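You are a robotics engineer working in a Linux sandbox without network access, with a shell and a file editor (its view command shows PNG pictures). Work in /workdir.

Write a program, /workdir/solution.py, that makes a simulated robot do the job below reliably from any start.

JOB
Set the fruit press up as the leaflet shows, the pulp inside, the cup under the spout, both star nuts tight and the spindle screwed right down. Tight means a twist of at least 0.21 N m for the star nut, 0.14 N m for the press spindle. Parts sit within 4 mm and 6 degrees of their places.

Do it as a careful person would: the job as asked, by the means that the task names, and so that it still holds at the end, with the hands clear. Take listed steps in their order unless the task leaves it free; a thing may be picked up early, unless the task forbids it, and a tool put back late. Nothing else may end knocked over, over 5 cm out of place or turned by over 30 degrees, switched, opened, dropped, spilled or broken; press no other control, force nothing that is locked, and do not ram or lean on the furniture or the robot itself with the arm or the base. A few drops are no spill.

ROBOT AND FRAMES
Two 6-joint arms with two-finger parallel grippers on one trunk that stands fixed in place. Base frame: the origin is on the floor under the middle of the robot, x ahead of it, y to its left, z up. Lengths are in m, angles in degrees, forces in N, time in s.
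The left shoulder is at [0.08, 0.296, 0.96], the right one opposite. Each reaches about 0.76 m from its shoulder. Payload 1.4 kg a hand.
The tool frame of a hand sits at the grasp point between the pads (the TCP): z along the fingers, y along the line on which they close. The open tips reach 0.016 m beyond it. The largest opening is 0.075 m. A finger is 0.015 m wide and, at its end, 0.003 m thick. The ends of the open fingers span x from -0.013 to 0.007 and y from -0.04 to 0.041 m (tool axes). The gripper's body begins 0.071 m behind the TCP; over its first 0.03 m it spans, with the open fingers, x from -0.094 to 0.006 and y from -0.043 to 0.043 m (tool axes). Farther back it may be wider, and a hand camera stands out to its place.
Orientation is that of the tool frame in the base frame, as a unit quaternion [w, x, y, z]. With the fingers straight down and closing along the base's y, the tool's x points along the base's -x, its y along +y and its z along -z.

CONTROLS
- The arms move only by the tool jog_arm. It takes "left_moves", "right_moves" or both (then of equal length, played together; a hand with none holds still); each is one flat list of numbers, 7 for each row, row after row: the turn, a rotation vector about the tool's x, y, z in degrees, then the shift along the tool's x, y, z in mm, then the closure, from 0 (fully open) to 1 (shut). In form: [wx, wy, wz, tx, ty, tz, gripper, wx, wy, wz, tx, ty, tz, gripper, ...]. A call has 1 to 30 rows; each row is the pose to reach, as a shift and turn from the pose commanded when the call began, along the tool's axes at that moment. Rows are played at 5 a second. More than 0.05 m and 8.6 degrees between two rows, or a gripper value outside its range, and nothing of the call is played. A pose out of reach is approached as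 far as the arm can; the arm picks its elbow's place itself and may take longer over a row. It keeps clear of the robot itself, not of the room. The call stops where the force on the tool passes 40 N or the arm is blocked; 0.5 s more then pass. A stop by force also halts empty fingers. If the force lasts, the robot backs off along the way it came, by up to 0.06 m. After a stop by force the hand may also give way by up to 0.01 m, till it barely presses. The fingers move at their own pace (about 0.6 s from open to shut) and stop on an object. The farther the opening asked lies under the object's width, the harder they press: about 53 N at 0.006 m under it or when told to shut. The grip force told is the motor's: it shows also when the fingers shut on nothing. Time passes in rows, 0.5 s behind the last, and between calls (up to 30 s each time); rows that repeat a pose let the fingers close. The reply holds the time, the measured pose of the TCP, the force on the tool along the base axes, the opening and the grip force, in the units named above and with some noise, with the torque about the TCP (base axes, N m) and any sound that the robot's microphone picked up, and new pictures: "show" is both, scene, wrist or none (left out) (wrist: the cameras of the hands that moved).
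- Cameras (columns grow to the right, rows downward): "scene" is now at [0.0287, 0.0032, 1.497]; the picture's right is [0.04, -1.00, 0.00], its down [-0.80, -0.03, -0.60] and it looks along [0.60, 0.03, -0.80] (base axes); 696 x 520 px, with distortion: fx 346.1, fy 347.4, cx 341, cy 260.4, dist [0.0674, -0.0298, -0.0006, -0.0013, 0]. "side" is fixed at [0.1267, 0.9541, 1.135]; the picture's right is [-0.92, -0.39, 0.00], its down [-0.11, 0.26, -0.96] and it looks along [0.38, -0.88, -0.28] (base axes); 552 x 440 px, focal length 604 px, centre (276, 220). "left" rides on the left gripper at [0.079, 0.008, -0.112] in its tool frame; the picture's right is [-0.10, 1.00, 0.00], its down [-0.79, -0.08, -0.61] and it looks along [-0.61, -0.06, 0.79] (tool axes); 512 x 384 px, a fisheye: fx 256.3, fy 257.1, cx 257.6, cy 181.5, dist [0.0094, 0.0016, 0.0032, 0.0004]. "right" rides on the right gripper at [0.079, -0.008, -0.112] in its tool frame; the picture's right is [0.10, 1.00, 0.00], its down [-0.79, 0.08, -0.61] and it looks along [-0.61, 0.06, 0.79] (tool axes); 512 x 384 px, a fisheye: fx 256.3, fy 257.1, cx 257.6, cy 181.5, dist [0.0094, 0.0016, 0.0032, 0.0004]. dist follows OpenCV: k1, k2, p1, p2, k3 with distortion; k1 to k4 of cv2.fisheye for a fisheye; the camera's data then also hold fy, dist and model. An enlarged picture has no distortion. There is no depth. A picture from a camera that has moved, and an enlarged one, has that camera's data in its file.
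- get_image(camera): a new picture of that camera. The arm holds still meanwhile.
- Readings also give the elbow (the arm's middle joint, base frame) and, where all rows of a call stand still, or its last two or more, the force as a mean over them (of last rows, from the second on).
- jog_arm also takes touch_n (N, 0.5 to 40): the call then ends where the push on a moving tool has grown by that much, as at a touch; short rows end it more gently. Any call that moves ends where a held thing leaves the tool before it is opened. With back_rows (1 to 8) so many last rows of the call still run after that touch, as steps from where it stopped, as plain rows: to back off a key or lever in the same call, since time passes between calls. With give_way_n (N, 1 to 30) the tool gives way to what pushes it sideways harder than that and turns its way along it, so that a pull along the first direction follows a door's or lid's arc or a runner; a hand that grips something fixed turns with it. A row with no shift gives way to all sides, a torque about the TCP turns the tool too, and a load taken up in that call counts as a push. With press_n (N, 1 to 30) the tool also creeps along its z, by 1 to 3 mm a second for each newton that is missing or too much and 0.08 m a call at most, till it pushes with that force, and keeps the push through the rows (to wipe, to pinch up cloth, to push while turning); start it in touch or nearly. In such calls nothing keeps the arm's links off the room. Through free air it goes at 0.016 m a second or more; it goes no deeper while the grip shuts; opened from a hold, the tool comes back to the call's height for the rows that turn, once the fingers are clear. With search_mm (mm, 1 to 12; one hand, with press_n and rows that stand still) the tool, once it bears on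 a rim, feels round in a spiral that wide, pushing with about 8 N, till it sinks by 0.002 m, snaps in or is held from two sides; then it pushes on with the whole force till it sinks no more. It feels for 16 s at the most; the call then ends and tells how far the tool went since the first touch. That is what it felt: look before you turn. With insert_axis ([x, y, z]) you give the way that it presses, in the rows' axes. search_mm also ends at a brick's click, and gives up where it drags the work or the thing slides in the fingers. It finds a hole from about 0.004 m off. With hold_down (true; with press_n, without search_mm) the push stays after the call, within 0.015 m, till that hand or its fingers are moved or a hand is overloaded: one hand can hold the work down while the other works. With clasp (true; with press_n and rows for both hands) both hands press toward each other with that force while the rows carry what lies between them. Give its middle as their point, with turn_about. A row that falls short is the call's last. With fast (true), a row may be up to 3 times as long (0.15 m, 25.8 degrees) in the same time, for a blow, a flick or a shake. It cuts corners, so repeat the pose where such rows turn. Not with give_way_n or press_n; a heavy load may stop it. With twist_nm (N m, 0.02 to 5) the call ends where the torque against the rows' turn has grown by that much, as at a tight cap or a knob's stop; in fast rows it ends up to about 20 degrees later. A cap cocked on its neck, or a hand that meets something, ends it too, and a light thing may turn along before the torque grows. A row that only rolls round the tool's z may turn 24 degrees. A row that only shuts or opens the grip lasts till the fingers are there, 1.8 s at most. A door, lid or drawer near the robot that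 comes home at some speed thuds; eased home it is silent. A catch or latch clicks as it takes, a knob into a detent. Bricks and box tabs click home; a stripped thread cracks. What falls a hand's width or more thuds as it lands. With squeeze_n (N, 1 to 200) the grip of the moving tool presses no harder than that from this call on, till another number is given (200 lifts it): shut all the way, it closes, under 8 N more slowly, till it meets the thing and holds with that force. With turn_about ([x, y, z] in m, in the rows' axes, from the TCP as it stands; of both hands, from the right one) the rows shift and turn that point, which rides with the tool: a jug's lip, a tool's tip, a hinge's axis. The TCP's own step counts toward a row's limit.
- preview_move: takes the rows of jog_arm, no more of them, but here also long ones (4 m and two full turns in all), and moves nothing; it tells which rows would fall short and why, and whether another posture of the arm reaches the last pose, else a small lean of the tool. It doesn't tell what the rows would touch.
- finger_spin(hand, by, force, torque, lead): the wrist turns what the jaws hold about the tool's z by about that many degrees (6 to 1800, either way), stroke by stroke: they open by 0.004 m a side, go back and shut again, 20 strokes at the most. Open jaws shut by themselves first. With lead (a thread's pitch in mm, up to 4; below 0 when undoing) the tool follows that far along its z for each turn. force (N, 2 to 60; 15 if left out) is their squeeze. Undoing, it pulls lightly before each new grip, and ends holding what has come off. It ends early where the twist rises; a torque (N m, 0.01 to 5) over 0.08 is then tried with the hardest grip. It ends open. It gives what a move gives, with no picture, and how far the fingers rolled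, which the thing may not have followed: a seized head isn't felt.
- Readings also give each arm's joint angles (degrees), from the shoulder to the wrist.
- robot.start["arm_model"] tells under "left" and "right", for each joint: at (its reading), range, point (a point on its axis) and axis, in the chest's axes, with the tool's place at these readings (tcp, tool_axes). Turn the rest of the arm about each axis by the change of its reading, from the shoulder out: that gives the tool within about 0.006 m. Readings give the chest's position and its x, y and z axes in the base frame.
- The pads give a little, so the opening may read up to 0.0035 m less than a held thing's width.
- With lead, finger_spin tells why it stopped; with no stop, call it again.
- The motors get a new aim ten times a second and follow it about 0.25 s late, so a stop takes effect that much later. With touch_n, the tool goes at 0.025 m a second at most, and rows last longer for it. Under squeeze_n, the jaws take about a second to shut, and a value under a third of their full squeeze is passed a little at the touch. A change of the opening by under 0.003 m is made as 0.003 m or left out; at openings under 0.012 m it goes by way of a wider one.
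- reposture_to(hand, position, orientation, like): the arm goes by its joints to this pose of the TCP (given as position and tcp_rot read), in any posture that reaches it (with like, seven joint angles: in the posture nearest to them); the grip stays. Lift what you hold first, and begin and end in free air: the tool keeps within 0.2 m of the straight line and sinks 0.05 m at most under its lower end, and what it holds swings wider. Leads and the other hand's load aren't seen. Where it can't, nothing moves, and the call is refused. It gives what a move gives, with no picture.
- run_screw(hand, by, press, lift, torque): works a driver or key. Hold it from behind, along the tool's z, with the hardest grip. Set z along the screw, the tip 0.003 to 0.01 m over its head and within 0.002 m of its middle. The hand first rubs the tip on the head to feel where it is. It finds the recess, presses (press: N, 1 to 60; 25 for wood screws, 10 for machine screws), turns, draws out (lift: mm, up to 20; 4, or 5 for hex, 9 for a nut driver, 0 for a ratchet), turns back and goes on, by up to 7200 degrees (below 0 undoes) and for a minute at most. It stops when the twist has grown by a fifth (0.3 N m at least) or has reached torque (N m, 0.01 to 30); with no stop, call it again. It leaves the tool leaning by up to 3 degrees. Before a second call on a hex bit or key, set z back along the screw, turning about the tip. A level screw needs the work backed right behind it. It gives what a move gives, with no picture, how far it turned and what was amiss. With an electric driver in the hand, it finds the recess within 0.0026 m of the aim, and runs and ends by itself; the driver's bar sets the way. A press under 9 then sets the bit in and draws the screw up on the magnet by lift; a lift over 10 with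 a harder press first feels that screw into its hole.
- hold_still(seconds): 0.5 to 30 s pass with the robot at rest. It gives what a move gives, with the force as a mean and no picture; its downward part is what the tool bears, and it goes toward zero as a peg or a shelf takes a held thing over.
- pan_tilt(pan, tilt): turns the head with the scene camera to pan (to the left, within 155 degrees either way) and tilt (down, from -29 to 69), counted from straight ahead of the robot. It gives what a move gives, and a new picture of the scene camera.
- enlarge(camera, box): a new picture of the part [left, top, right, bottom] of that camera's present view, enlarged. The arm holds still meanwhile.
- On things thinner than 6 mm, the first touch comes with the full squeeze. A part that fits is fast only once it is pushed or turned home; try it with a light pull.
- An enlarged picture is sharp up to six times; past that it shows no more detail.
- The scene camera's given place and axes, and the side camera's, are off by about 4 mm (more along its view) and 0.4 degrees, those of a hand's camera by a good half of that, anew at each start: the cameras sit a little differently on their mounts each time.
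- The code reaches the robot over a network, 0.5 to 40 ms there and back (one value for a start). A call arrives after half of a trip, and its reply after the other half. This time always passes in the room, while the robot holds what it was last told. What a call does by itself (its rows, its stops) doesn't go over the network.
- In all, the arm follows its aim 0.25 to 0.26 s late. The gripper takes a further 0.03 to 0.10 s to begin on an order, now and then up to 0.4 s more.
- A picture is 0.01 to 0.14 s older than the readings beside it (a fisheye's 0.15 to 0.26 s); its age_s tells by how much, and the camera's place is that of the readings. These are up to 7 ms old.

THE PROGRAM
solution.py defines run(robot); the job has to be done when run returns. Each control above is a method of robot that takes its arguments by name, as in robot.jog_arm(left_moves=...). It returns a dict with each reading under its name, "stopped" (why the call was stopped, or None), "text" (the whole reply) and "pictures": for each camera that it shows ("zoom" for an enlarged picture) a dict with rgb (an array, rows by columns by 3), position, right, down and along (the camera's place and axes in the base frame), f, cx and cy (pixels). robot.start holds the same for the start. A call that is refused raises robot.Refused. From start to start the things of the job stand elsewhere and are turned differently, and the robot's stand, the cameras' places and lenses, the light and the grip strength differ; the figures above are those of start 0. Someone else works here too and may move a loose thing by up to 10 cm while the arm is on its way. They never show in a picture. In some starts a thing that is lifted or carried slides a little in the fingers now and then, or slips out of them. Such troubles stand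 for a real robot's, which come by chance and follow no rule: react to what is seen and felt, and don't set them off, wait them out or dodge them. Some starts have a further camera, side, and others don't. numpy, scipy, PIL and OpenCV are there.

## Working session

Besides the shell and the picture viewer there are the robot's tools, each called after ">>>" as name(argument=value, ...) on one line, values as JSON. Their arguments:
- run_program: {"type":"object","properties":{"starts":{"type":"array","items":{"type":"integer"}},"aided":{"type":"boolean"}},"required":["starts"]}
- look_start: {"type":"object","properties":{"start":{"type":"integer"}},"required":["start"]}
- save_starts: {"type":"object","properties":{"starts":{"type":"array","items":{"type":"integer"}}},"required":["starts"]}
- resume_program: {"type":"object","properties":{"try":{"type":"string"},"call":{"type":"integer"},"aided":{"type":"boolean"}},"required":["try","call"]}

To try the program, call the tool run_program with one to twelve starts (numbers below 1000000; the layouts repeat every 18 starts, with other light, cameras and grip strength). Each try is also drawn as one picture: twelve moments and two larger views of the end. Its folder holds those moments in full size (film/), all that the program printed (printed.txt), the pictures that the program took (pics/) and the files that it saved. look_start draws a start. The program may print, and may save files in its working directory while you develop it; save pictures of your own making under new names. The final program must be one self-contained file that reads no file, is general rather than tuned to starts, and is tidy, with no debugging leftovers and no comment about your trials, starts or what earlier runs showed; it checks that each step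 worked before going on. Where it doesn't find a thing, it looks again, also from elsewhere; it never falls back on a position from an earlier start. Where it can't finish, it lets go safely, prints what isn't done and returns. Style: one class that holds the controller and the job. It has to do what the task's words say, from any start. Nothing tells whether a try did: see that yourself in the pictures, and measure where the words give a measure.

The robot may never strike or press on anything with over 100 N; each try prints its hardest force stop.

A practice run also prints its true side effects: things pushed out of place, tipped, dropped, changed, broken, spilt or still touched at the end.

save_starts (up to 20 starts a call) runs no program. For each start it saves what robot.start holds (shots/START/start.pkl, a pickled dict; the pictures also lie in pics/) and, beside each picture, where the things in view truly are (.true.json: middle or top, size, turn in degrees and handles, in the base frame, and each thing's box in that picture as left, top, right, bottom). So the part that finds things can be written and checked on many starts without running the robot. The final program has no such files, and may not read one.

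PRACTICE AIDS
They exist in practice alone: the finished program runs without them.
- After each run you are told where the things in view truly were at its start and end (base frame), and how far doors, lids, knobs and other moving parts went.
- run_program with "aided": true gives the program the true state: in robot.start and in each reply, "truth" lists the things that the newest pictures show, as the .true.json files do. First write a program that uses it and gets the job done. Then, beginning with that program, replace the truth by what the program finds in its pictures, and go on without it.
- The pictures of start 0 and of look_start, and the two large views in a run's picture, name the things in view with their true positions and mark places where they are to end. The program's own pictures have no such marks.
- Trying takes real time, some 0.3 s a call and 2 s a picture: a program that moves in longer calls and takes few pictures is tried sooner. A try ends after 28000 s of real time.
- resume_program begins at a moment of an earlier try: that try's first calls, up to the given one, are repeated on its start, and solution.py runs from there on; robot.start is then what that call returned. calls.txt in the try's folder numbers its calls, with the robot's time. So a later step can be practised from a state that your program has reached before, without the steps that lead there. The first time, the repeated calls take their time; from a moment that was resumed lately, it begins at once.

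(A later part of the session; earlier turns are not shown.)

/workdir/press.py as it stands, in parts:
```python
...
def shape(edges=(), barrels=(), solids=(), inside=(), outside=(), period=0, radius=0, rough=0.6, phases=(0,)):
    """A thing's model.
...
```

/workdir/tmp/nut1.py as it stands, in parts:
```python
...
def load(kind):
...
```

```bash
cd /workdir && cat tmp/ed.py; sed -n '270,284p;560,580p;742,890p' runs/024_start35/log.txt | grep -v -E "settle|twist" | cut -c1-150
```

```text
def _p(path):
    if '/' in path: return path
    return '/workdir/src/'+path+('' if path.endswith('.py') else '.py')
def sub(path,a,b,count=1):
    path=_p(path)
    s=open(path).read(); assert a in s,(path,a); open(path,'w').write(s.replace(a,b,count))
def cut(path,a,b,new):
    path=_p(path)
    s=open(path).read(); i=s.index(a); k=s.index(b,i) if b else len(s); open(path,'w').write(s[:i]+new+s[k:])
[254 512s]   measure rack 0.81/0.76 0.1 0.3 0.1 0.0 0.1 0.0
[254 512s]   looked TRUTH stave3 1.6 0.8 1.9 tilt 0 est 0.8 off 11.3 3.9 -3.6
[255 514s]   glide 0.7 1.3 -14.0 err 0.3 0.8 -0.6 -0.1 -0.1 0.1 F 1.1 1.8 3.3 
[256 517s]   glide -0.3 -0.8 -27.6 err -0.2 0.5 1.4 0.1 -0.0 -0.1 F 0.1 0.5 3.5 
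[258 520s]   close 1 gap 8.2 40.2
[261 524s]   measure stave3 0.99/0.81 0.4 0.0 0.1 -0.2 -0.1 0.1
[261 524s]   held 0.4 0.3 0.7 0.2 0.5 0.3 TRUTH stave3 1.2 -0.6 1.9 tilt 16 est 15.5 off 11.3 3.9 -3.6
[263 529s]   base right False share 0.16 moved 0.0 0.0 0.0 -0.0 0.0 -0.0 | base 0.0 0.0 0.0 0.0
[265 530s]   base right False share 0.27 moved 0.0 0.0 0.0 -0.0 -0.0 0.0 | base 0.0 0.0 0.0 0.0
PRINT Trying again: the press is not where it was. 
[269 538s]   base scene False share 0.21 moved 0.0 0.0 0.0 -0.0 -0.0 -0.0 | base 0.0 0.0 0.0 0.0
[270 538s]   base scene True share 0.91 moved -0.2 0.2 -0.0 -0.0 0.0 -0.7 | base -0.2 0.2 -0.0 -0.7
[272 543s]   measure stave3 0.63/0.58 0.2 0.3 -0.0 0.2 -0.0 0.1
[272 543s]   measure stave3 0.96/0.78 4.2 -0.2 -0.6 -0.2 -2.8 -0.1
[511 954s]   glide 0.5 0.3 -8.2 err -0.2 0.1 0.8 -0.1 0.1 -0.1 F 8.7 2.6 3.6 
[514 957s]   base right True share 0.52 moved -0.2 0.4 -0.0 0.0 -0.0 0.0 | base -0.1 0.2 -0.0 -0.0
[514 957s]   measure nut0 0.77/0.77 0.2 0.4 0.0 -0.2 -0.4 -0.0
[514 957s]   sight right nut0 True
[514 957s] SITS nut0 True 0.2 0.4 0.0 target
[514 957s] sweep nut0 right 0 [330.  322.5 150. ]
[516 963s]   base right True share 0.61 moved -0.1 -0.0 0.0 -0.0 -0.0 -0.0 | base -0.0 -0.0 -0.0 -0.0
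[516 963s]   measure nut0 0.84/0.84 0.2 0.1 -0.6 -0.1 0.1 0.0
[516 963s]   screw seen 190.40738597878203 counted 191.0
[519 968s]   close 1 gap 28.6 16.3
[523 980s]   close 1 gap 29.1 16.4
[527 991s]   close 1 gap 29.0 15.2
[531 1000s]   base right False share 0.26 moved 0.0 0.0 0.0 0.0 0.0 0.0 | base 0.0 0.0 0.0 0.0
PRINT Trying again: the press is not where it was. 
[536 1011s]   base scene False share 0.44 moved 0.0 0.0 0.0 0.0 0.0 0.0 | base 0.0 0.0 0.0 0.0
[537 1011s]   base scene True share 0.74 moved 0.4 0.0 -0.1 0.0 -0.0 0.0 | base 0.3 0.0 -0.0 0.0
[537 1011s] sweep nut0 right 6 [322.5 210.  142.5]
[539 1017s]   base right True share 0.68 moved 0.4 -0.2 -0.0 -0.0 -0.0 0.1 | base 0.2 -0.1 -0.0 0.1
[539 1017s]   measure nut0 0.69/0.69 0.2 -0.3 1.7 0.1 0.1 -0.0
[539 1017s]   screw seen 190.81416681728658 counted 189.1
[542 1025s]   close 1 gap 29.1 16.8
[777 1550s]   base right True share 0.71 moved 1.0 -0.3 0.5 -0.0 -0.0 0.0 | base 0.5 -0.0 -0.1 0.0
[777 1550s]   measure spindle 0.85/0.75 0.1 -0.1 1.4 0.4 0.2 0.0
[777 1550s]   screw seen 151.7310893870769 counted 150.3
[779 1552s]   !! stopped in row 10 (right hand): the arm was blocked (hand on something outside); the commanded pose is now the measured one []
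[780 1556s]   fix_aim set()
[782 1557s]   !! stopped in row 5 (right hand): the arm was blocked (hand on something outside); the commanded pose is now the measured one []
[783 1560s]   fix_aim set()
[784 1562s]   close 1 gap 53.0 16.2
[790 1574s]   !! stopped in row 2 (right hand): the arm was blocked; the commanded pose is now the measured one []
[791 1577s]   fix_aim set()
[791 1577s]   close 2 gap 53.0 14.3
[797 1590s]   close 1 gap 53.7 16.5
[801 1598s]   base right False share 0.12 moved 0.0 0.0 0.0 0.0 0.0 0.0 | base 0.0 0.0 0.0 0.0
PRINT Trying again: the press is not where it was. 
[802 1598s]   !! stopped in row 5 (right hand): the arm was blocked (hand on something outside); the commanded pose is now the measured one []
[803 1601s]   fix_aim set()
[806 1608s]   base scene False share 0.09 moved 0.0 0.0 0.0 0.0 0.0 0.0 | base 0.0 0.0 0.0 0.0
[807 1608s]   base scene True share 0.80 moved -0.2 -0.3 -0.0 -0.0 -0.0 0.9 | base -0.3 -0.2 -0.0 0.9
[807 1608s] sweep spindle right 48 [285.  217.5 150. ]
[809 1616s]   base right True share 0.79 moved 0.4 -0.5 0.1 -0.0 -0.0 -0.1 | base 0.2 -0.2 -0.0 -0.1
[809 1616s]   measure spindle 0.70/0.66 0.0 -0.1 0.2 0.3 0.0 0.0
[809 1616s]   screw seen 147.99809602341762 counted 147.8
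[814 1625s]   close 1 gap 53.0 16.5
[820 1638s]   close 1 gap 52.9 16.7
[826 1651s]   close 1 gap 53.3 15.9
[830 1659s]   base right False share 0.07 moved 0.0 0.0 0.0 0.0 0.0 0.0 | base 0.0 0.0 0.0 0.0
PRINT Trying again: the press is not where it was. 
[834 1668s]   base scene False share 0.22 moved 0.0 0.0 0.0 0.0 0.0 0.0 | base 0.0 0.0 0.0 0.0
[835 1668s]   base scene True share 0.80 moved -0.4 0.6 -0.0 -0.0 -0.0 -0.6 | base -0.4 0.6 -0.0 -0.6
[835 1668s] sweep spindle right 48 [277.5 217.5 150. ]
[837 1675s]   base right True share 0.80 moved 0.3 -0.2 0.1 -0.0 -0.0 -0.1 | base 0.1 -0.1 -0.0 -0.1
[837 1675s]   measure spindle 0.71/0.67 0.0 -0.1 0.2 0.3 -0.0 0.0
[837 1675s]   screw seen 145.73794152417173 counted 145.5
[842 1684s]   close 1 gap 53.2 16.6
[848 1697s]   close 1 gap 52.6 18.5
[854 1710s]   close 1 gap 52.6 15.8
[858 1717s]   base right False share 0.12 moved 0.0 0.0 0.0 0.0 0.0 0.0 | base 0.0 0.0 0.0 0.0
PRINT Trying again: the press is not where it was. 
[862 1726s]   base scene True share 0.82 moved -0.1 0.1 -0.0 -0.0 -0.0 0.1 | base -0.1 0.1 -0.0 0.1
[862 1726s] sweep spindle right 48 [277.5 217.5 150. ]
[864 1732s]   base right True share 0.83 moved 0.6 -0.7 0.0 -0.0 -0.0 -0.1 | base 0.3 -0.3 -0.0 -0.1
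[864 1732s]   measure spindle 0.69/0.66 0.1 -0.2 -0.1 0.4 0.0 0.0
[864 1732s]   screw seen 143.29026798609613 counted 143.4
[868 1740s]   close 1 gap 53.4 16.1
[874 1753s]   close 1 gap 52.6 17.4
[879 1764s]   close 1 gap 52.8 15.9
[883 1772s]   base right False share 0.17 moved 0.0 0.0 0.0 0.0 0.0 0.0 | base 0.0 0.0 0.0 0.0
PRINT Trying again: the press is not where it was. 
[884 1772s]   !! stopped in row 9 (right hand): the force on the tool passed its limit at 40 N (the readings are from after the stop); the commanded p
[885 1776s]   fix_aim set()
[888 1782s]   base scene True share 0.81 moved -0.3 0.2 -0.0 -0.0 -0.0 0.0 | base -0.3 0.3 -0.0 0.0
[888 1782s] sweep spindle right 42 [277.5 217.5 150. ]
[890 1788s]   base right True share 0.72 moved 0.7 -0.4 0.5 -0.0 -0.0 -0.0 | base 0.4 -0.1 -0.0 -0.0
[890 1788s]   measure spindle 0.79/0.72 0.1 -0.1 0.6 0.4 0.0 0.0
[890 1788s]   screw seen 141.91181195253145 counted 141.3
[895 1798s]   close 1 gap 53.2 16.8
[900 1809s]   close 1 gap 52.6 17.3
[906 1821s]   close 1 gap 53.0 16.2
[910 1829s]   base right False share 0.13 moved 0.0 0.0 0.0 0.0 0.0 0.0 | base 0.0 0.0 0.0 0.0
PRINT Trying again: the press is not where it was. 
[911 1829s]   !! stopped in row 9 (right hand): the force on the tool passed its limit at 40 N (the readings are from after the stop); the commanded p
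[912 1832s]   fix_aim set()
[915 1839s]   base scene False share 0.21 moved 0.0 0.0 0.0 0.0 0.0 0.0 | base 0.0 0.0 0.0 0.0
[916 1839s]   base scene True share 0.81 moved -0.3 0.2 -0.0 -0.0 -0.0 1.8 | base -0.3 0.2 -0.0 1.8
[916 1839s] sweep spindle right 48 [277.5 217.5 150. ]
[918 1846s]   base right True share 0.80 moved 0.6 -0.6 0.2 -0.0 -0.0 -0.1 | base 0.3 -0.3 -0.0 -0.1
[918 1846s]   measure spindle 0.67/0.64 0.1 -0.2 -0.4 0.4 -0.1 -0.0
[918 1846s]   screw seen 138.76209895543678 counted 139.2
[923 1856s]   close 1 gap 53.2 15.2
[929 1868s]   close 1 gap 53.0 15.1
[934 1879s]   close 1 gap 52.9 14.9
[938 1887s]   base right False share 0.09 moved 0.0 0.0 0.0 0.0 0.0 0.0 | base 0.0 0.0 0.0 0.0
PRINT Trying again: the press is not where it was. 
[939 1887s]   !! stopped in row 9 (right hand): the force on the tool passed its limit at 40 N (the readings are from after the stop); the commanded p
[940 1891s]   fix_aim set()
[943 1897s]   base scene True share 0.81 moved -0.3 0.2 -0.0 -0.0 -0.0 0.1 | base -0.3 0.2 -0.0 0.1
[943 1897s] sweep spindle right 48 [277.5 217.5 150. ]
[945 1904s]   base right True share 0.84 moved -0.2 0.1 0.1 0.0 0.0 -0.0 | base -0.1 0.0 -0.0 -0.0
[945 1904s]   measure spindle 0.71/0.67 -0.0 -0.1 -0.9 0.3 -0.1 0.0
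[945 1904s]   screw seen 136.18005766837993 counted 137.0
[950 1913s]   close 1 gap 52.5 14.7
[951 1913s]   !! stopped in row 11 (right hand): the torque grew by the amount asked; the commanded pose is now the measured one []
[952 1918s]   fix_aim set()
[956 1924s]   close 1 gap 52.8 59.0
[971 1943s]   glide 1.0 1.0 25.7 err -0.7 1.5 1.7 0.3 -0.2 0.5 F -0.8 -0.5 -4.5 
[972 1943s]   base right True share 0.77 moved -0.4 0.5 0.2 0.0 0.0 0.0 | base -0.2 0.2 -0.0 0.0
[972 1943s]   measure spindle 0.71/0.65 -0.1 0.0 -1.3 0.2 -0.2 -0.0
[972 1943s]   screw seen 135.7588841062841 counted 137.0
[972 1943s] CHECKPOINT 18 cpu 177
[972 1943s] CHOOSE cup -> seat right tilt 54 w 52 drop 0 via (42, 0, 30) effort 0.9 at 631.7 -401.6
[974 1949s]   measure cup 0.71/0.71 3.4 0.7 -0.7 -0.2 0.2 0.0
[974 1949s]   looked 
[975 1952s]   glide 0.3 2.0 -30.6 err 4.1 -2.0 4.5 -0.3 -0.7 -0.3 F -8.6 1.0 3.0 
[977 1955s]   glide 1.0 -0.9 -21.6 err -2.3 -0.0 -1.1 0.0 0.4 -0.1 F 0.2 -2.2 4.3 
[979 1959s]   close 1 gap 51.7 11.9
[982 1964s]   measure cup 0.83/0.76 -0.1 0.1 1.3 -0.1 0.3 -0.0
[982 1964s]   held 0.6 0.3 0.9 0.7 1.0 0.5 
[985 1972s]   base right True share 0.73 moved -0.1 -0.5 0.8 -0.0 -0.1 -0.0 | base -0.1 -0.1 0.2 0.0
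[985 1972s]   measure cup 0.87/0.78 0.6 0.2 0.7 0.5 -2.7 0.0
[985 1972s]   held 0.5 0.3 0.8 0.7 0.6 0.5 
[986 1975s]   glide 22.3 2.9 -13.9 err 1.0 0.5 0.0 0.1 0.0 0.1 F -4.3 -4.8 1.7 
[987 1975s]   base right True share 0.75 moved -0.3 0.3 0.1 0.0 -0.0 -0.0 | base -0.1 0.1 0.0 -0.0
[987 1975s]   measure cup 0.92/0.84 0.4 0.1 -0.2 0.1 -0.5 -0.0
[987 1975s]   held 0.4 0.3 0.7 0.7 0.6 0.6 
[990 1980s]   glide -0.4 -0.0 -8.9 err -2.4 -0.4 -0.5 0.0 0.0 0.1 F -0.5 2.2 5.4 
[991 1981s]   glide 2.4 0.4 -1.8 err 0.2 1.3 1.6 0.1 -0.4 0.3 F -5.2 -5.7 4.3 
[992 1985s]   glide 28.4 -3.8 -1.5 err -1.5 1.5 1.5 -0.0 -0.2 0.3 F -8.4 -5.6 5.3 
[995 1988s]   base right True share 0.58 moved -0.3 0.5 0.4 0.0 -0.0 -0.1 | base -0.2 0.2 0.0 -0.1
[995 1988s]   measure cup 0.73/0.71 -0.1 0.7 -0.2 -0.5 0.7 -0.0
[995 1988s]   sight right cup True
[995 1988s] SITS cup True -0.1 0.7 -0.2 target
[995 1988s] CHECKPOINT 19 cpu 180
PRINT The press is set up. 
[997 1996s] END cpu 180
```

```bash
cd /workdir && sed -n '742,752p' runs/024_start35/log.txt | cut -c1-150; grep -E "SURVEY|sweep" runs/024_start35/log.txt | cut -c1-330; sed -n '778,803p' runs/024_start35/calls.txt | cut -c1-170; ls runs/024_start35/ runs/024_start35/film; python - <<'E'
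import cv2,numpy as np
ims=[cv2.resize(cv2.imread('/workdir/runs/024_start35/fit/%04d.jpg'%n),(440,330)) for n in (516,531,777,801,809,830,864,883,910)]
cv2.imwrite('/workdir/tmp/m.png',np.vstack([np.hstack(ims[i:i+3]) for i in (0,3,6)]))
E
```

```text
[777 1550s]   base right True share 0.71 moved 1.0 -0.3 0.5 -0.0 -0.0 0.0 | base 0.5 -0.0 -0.1 0.0
[777 1550s]   measure spindle 0.85/0.75 0.1 -0.1 1.4 0.4 0.2 0.0
[777 1550s]   screw seen 151.7310893870769 counted 150.3
[779 1552s]   !! stopped in row 10 (right hand): the arm was blocked (hand on something outside); the commanded pose is now the measured one []
[780 1556s]   fix_aim set()
[782 1557s]   !! stopped in row 5 (right hand): the arm was blocked (hand on something outside); the commanded pose is now the measured one []
[783 1560s]   fix_aim set()
[783 1560s]   settle False 3 7.9 4.7 -13.9 0.1 -0.8 -0.9 -> 17.9 8.0 -2.1 1.2 -3.4 -1.3
[784 1562s]   close 1 gap 53.0 16.2
[789 1574s]   settle False 2 17.3 5.9 -1.4 1.8 -3.8 0.3 -> 18.7 7.6 0.3 2.3 -3.9 0.2
[790 1574s]   !! stopped in row 2 (right hand): the arm was blocked; the commanded pose is now the measured one []
[10 11s] SURVEY base(464,-66) rack(345,179) beam(301,-361) plate(391,-243) hoop(536,-269) strainer(412,-423) parcel(600,290) block(493,228) cup(643,-399) spindle(604,76) nut0(275,-51) nut1(249,-149) yaw 176
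[514 957s] sweep nut0 right 0 [330.  322.5 150. ]
[537 1011s] sweep nut0 right 6 [322.5 210.  142.5]
[622 1216s] sweep nut1 left 48 [225.  150.   82.5]
[774 1538s] sweep spindle right 30 [292.5 217.5 142.5]
[807 1608s] sweep spindle right 48 [285.  217.5 150. ]
[835 1668s] sweep spindle right 48 [277.5 217.5 150. ]
[862 1726s] sweep spindle right 48 [277.5 217.5 150. ]
[888 1782s] sweep spindle right 42 [277.5 217.5 150. ]
[916 1839s] sweep spindle right 48 [277.5 217.5 150. ]
[943 1897s] sweep spindle right 48 [277.5 217.5 150. ]
778 1552.0 s jog_arm
779 1555.1 s jog_arm
780 1555.8 s reposture_to
781 1557.3 s jog_arm
782 1559.3 s jog_arm
783 1560.0 s reposture_to
784 1562.4 s jog_arm
785 1565.7 s jog_arm
786 1566.8 s jog_arm
787 1570.5 s jog_arm
788 1572.0 s jog_arm
789 1573.6 s jog_arm
790 1576.2 s jog_arm
791 1576.9 s reposture_to
792 1580.2 s jog_arm
793 1581.3 s jog_arm
794 1585.0 s jog_arm
795 1586.6 s jog_arm
796 1588.1 s jog_arm
797 1590.0 s jog_arm
798 1593.3 s jog_arm
799 1594.4 s jog_arm
800 1598.2 s jog_arm
801 1598.3 s enlarge
802 1600.6 s jog_arm
803 1601.3 s reposture_to
runs/024_start35/:
calls.txt
ck
film
film.png
fit
log.txt
pics
printed.txt
solution.py
watchdog.txt

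runs/024_start35/film:
00_0s.png
01_80s.png
02_145s.png
03_244s.png
04_390s.png
05_567s.png
06_878s.png
07_1127s.png
08_1394s.png
09_1557s.png
10_1782s.png
11_1997s.png
```

View /workdir/tmp/m.png

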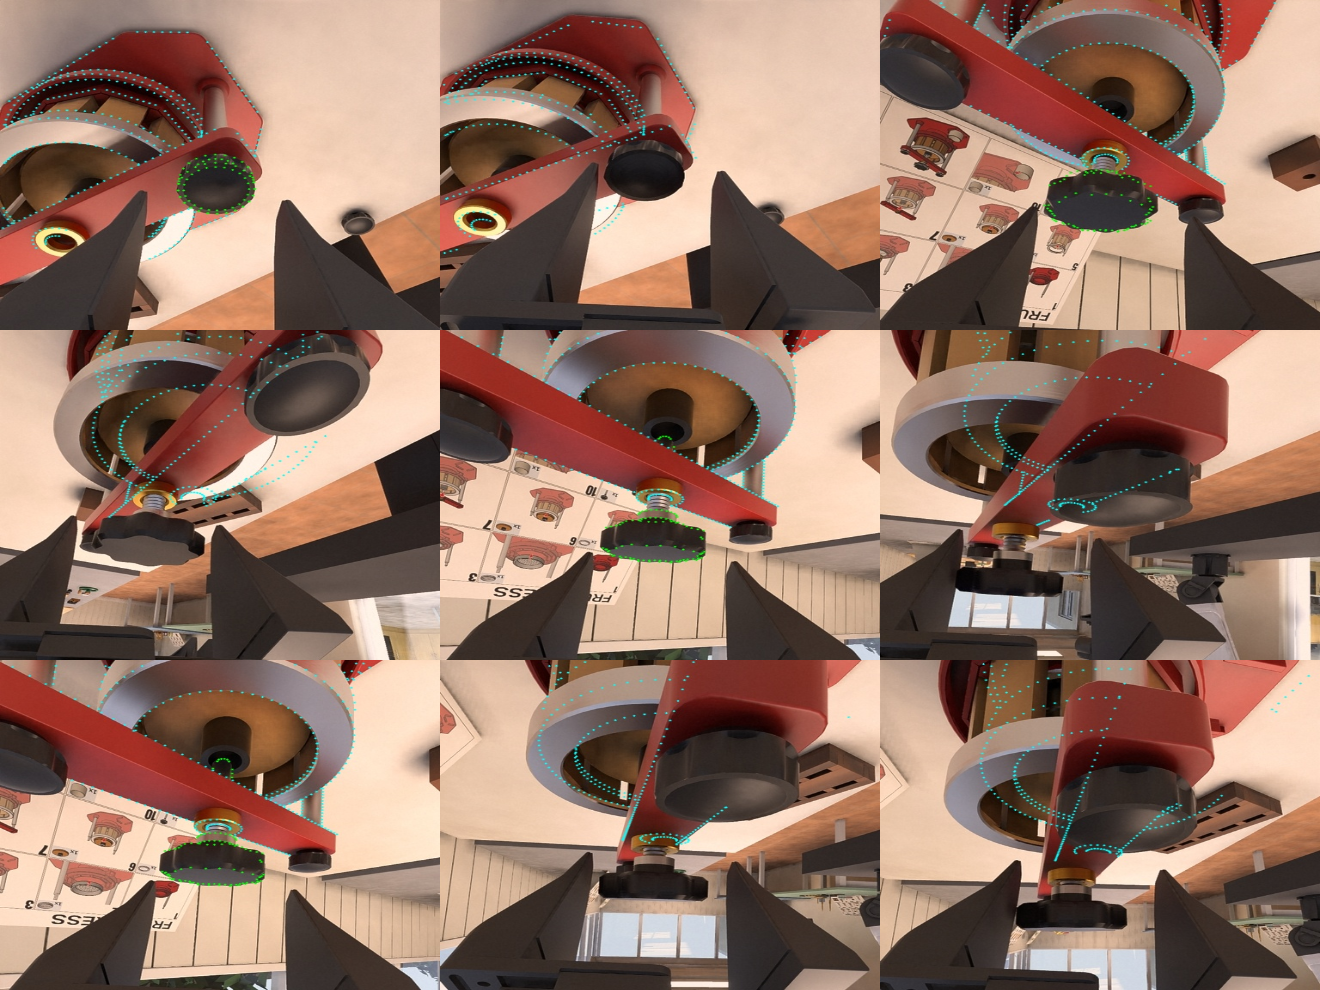

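```bash
cd /workdir && python - <<'E'
import cv2,numpy as np
ims=[cv2.imread('/workdir/runs/024_start35/film/%s.png'%n) for n in ('09_1557s','10_1782s','08_1394s','11_1997s')]
print(ims[0].shape)
ims=[cv2.resize(i,(720,int(720*i.shape[0]/i.shape[1]))) for i in ims]
cv2.imwrite('/workdir/tmp/m.png',np.vstack([np.hstack(ims[i:i+2]) for i in (0,2)]))
E
cat > tmp/q1.py <<'E'
import sys,glob,pickle; sys.path.insert(0,'/workdir')
from press import *
np.set_printoptions(precision=1,suppress=True,linewidth=200)
for n in sys.argv[2:]:
    pic=pickle.load(open(glob.glob(f'/workdir/runs/{sys.argv[1]}/fit/{int(n):04d}_base.pkl')[0],'rb'))[0]
    print(n,pic['camera'],np.degrees(pic['q']),pic['frame'][:3,3]*1e3)
E
python tmp/q1.py 024_start35 263 265 516 531 777 801 809 830 858 883 910 938; cat src/b_z_arm.py | head -60
```

```text
(400, 640, 3)
263 right [ 19.9  39.3  67.2  46.2  22.1 -40.4] [ 489.2 -219.8  970. ]
265 right [ 19.9  39.1  68.   46.   22.1 -40.4] [ 487.4 -220.4  967.7]
516 right [  27.5   28.7   67.8   78.1   -0.6 -101.9] [ 511.6 -206.3 1092. ]
531 right [  26.8   26.3   77.    70.5   -1.1 -109.7] [ 518.  -200.2 1067.9]
777 right [31.3 23.1 74.4 47.6 -1.1  3.5] [ 358.6 -140.1 1055.1]
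801 right [ 24.   46.1  41.   78.7  28.6 -78.1] [ 532.  -184.8 1032.1]
809 right [29.7 18.  91.1 18.4  1.3  2.1] [ 392.6 -132.9 1008.6]
830 right [ 18.4  51.6  37.6  71.1  46.3 -73.8] [ 560.4 -185.3  986.8]
858 right [ 18.2  47.4  46.1  64.8  44.8 -64.2] [ 539.9 -193.5  982.7]
883 right [ 18.2  47.7  46.7  64.2  45.1 -64.3] [ 540.5 -192.8  977.6]
910 right [ 20.   50.8  39.2  69.1  38.5 -63.4] [ 541.6 -189.6  991.2]
938 right [ 18.3  50.9  41.8  65.3  44.6 -63.5] [ 548.8 -189.8  974.3]


# ---------------------------------------------------------------- arm geometry

HANDS = ("left", "right")
SIDE = {"left": 1, "right": -1}
UPPER_ARM, FOREARM, WRIST = 0.264, math.hypot(0.245, 0.06), 0.074
FOREARM_KINK = math.atan2(0.06, 0.245)
TCP_FROM_WRIST = np.array([0.044, 0.0, 0.1663])
TOOL_AXES = np.array([[0.0, 0, 1], [0, 1, 0], [-1, 0, 0]])
JOINT_LOW = np.radians([-148, -88, 22, -88, -88, -118])
JOINT_HIGH = np.radians([148, 118, 175, 88, 88, 118])
JOINT_STEP = np.array([6.0, 4, 4.5, 6, 7, 8])
JOINT_STIFFNESS = np.array([80.0, 80, 80, 10, 10, 10])
JOINT_FRICTION = np.radians([0.28, 1.15, 0.95, 0.75, 0.75, 0.58])
JOINT_SCATTER = np.radians([0.08, 0.2, 0.25, 0.2, 0.13, 0.13])


def chain(shoulder, q):
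    """Tool frames for joint angles q (..., 6), with a point on each joint's axis and its direction."""
    q = np.asarray(q, float)
    R1 = turns(2, q[..., 0])
    fore = q[..., 1] + q[..., 2] - math.pi / 2
    R4 = R1 @ turns(1, fore + q[..., 3])
    R5 = R4 @ turns(2, q[..., 4])
    p2 = shoulder + 0.02 * R1[..., 0]
    p3 = p2 + UPPER_ARM * (R1 @ turns(1, q[..., 1]))[..., 2]
    p4 = p3 + FOREARM * (R1 @ turns(1, fore - FOREARM_KINK))[..., 0]
    p5 = p4 + WRIST * R4[..., 0]
    T = np.zeros(q.shape[:-1] + (4, 4))
    T[..., :3, :3] = R5 @ turns(0, q[..., 5]) @ TOOL_AXES
    T[..., :3, 3] = p5 + T[..., :3, :3] @ TCP_FROM_WRIST
    T[..., 3, 3] = 1
    points = np.stack([p2 * 0 + shoulder, p2, p3, p4, p5, p5], -2)
    return T, points, np.stack([R1[..., 2], R1[..., 1], R1[..., 1], R1[..., 1], R4[..., 2], R5[..., 0]], -2)


def joints_for(shoulder, T):
    """Joint angles that bring the tool to the frames T (..., 4, 4); a frame out of reach straightens the elbow."""
    w = T[..., :3, 3] - T[..., :3, :3] @ TCP_FROM_WRIST - shoulder
    q1 = np.arctan2(w[..., 1], w[..., 0])
    M = turns(2, -q1) @ T[..., :3, :3] @ TOOL_AXES.T
    pitch = np.arctan2(-M[..., 2, 0], M[..., 0, 0])
    r = np.hypot(w[..., 0], w[..., 1]) - 0.02 - WRIST * np.cos(pitch)
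    z = w[..., 2] + WRIST * np.sin(pitch)
    bend = np.arccos(np.clip((r * r + z * z - UPPER_ARM ** 2 - FOREARM ** 2) / (2 * UPPER_ARM * FOREARM), -1, 1))
    q2 = np.arctan2(r, z) - np.arctan2(FOREARM * np.sin(bend), UPPER_ARM + FOREARM * np.cos(bend))
    q3 = bend + FOREARM_KINK
    q4 = (pitch - q2 - q3 + 1.5 * math.pi) % (2 * math.pi) - math.pi
    return np.stack([q1, q2, q3, q4, np.arcsin(M[..., 1, 0].clip(-1, 1)), np.arctan2(-M[..., 1, 2], M[..., 1, 1])], -1)


def joint_room(q):
    """Degrees left to the nearest joint limit."""
    return np.degrees(np.minimum(q - JOINT_LOW, JOINT_HIGH - q).min(-1))


def hand_frame(p, yaw, tilt=0.0):
    """The tool at p with level jaws, its fingers tilted from straight down toward the heading yaw."""
    return frame(p) @ spun(2, yaw) @ spun(1, 180 - tilt)
```

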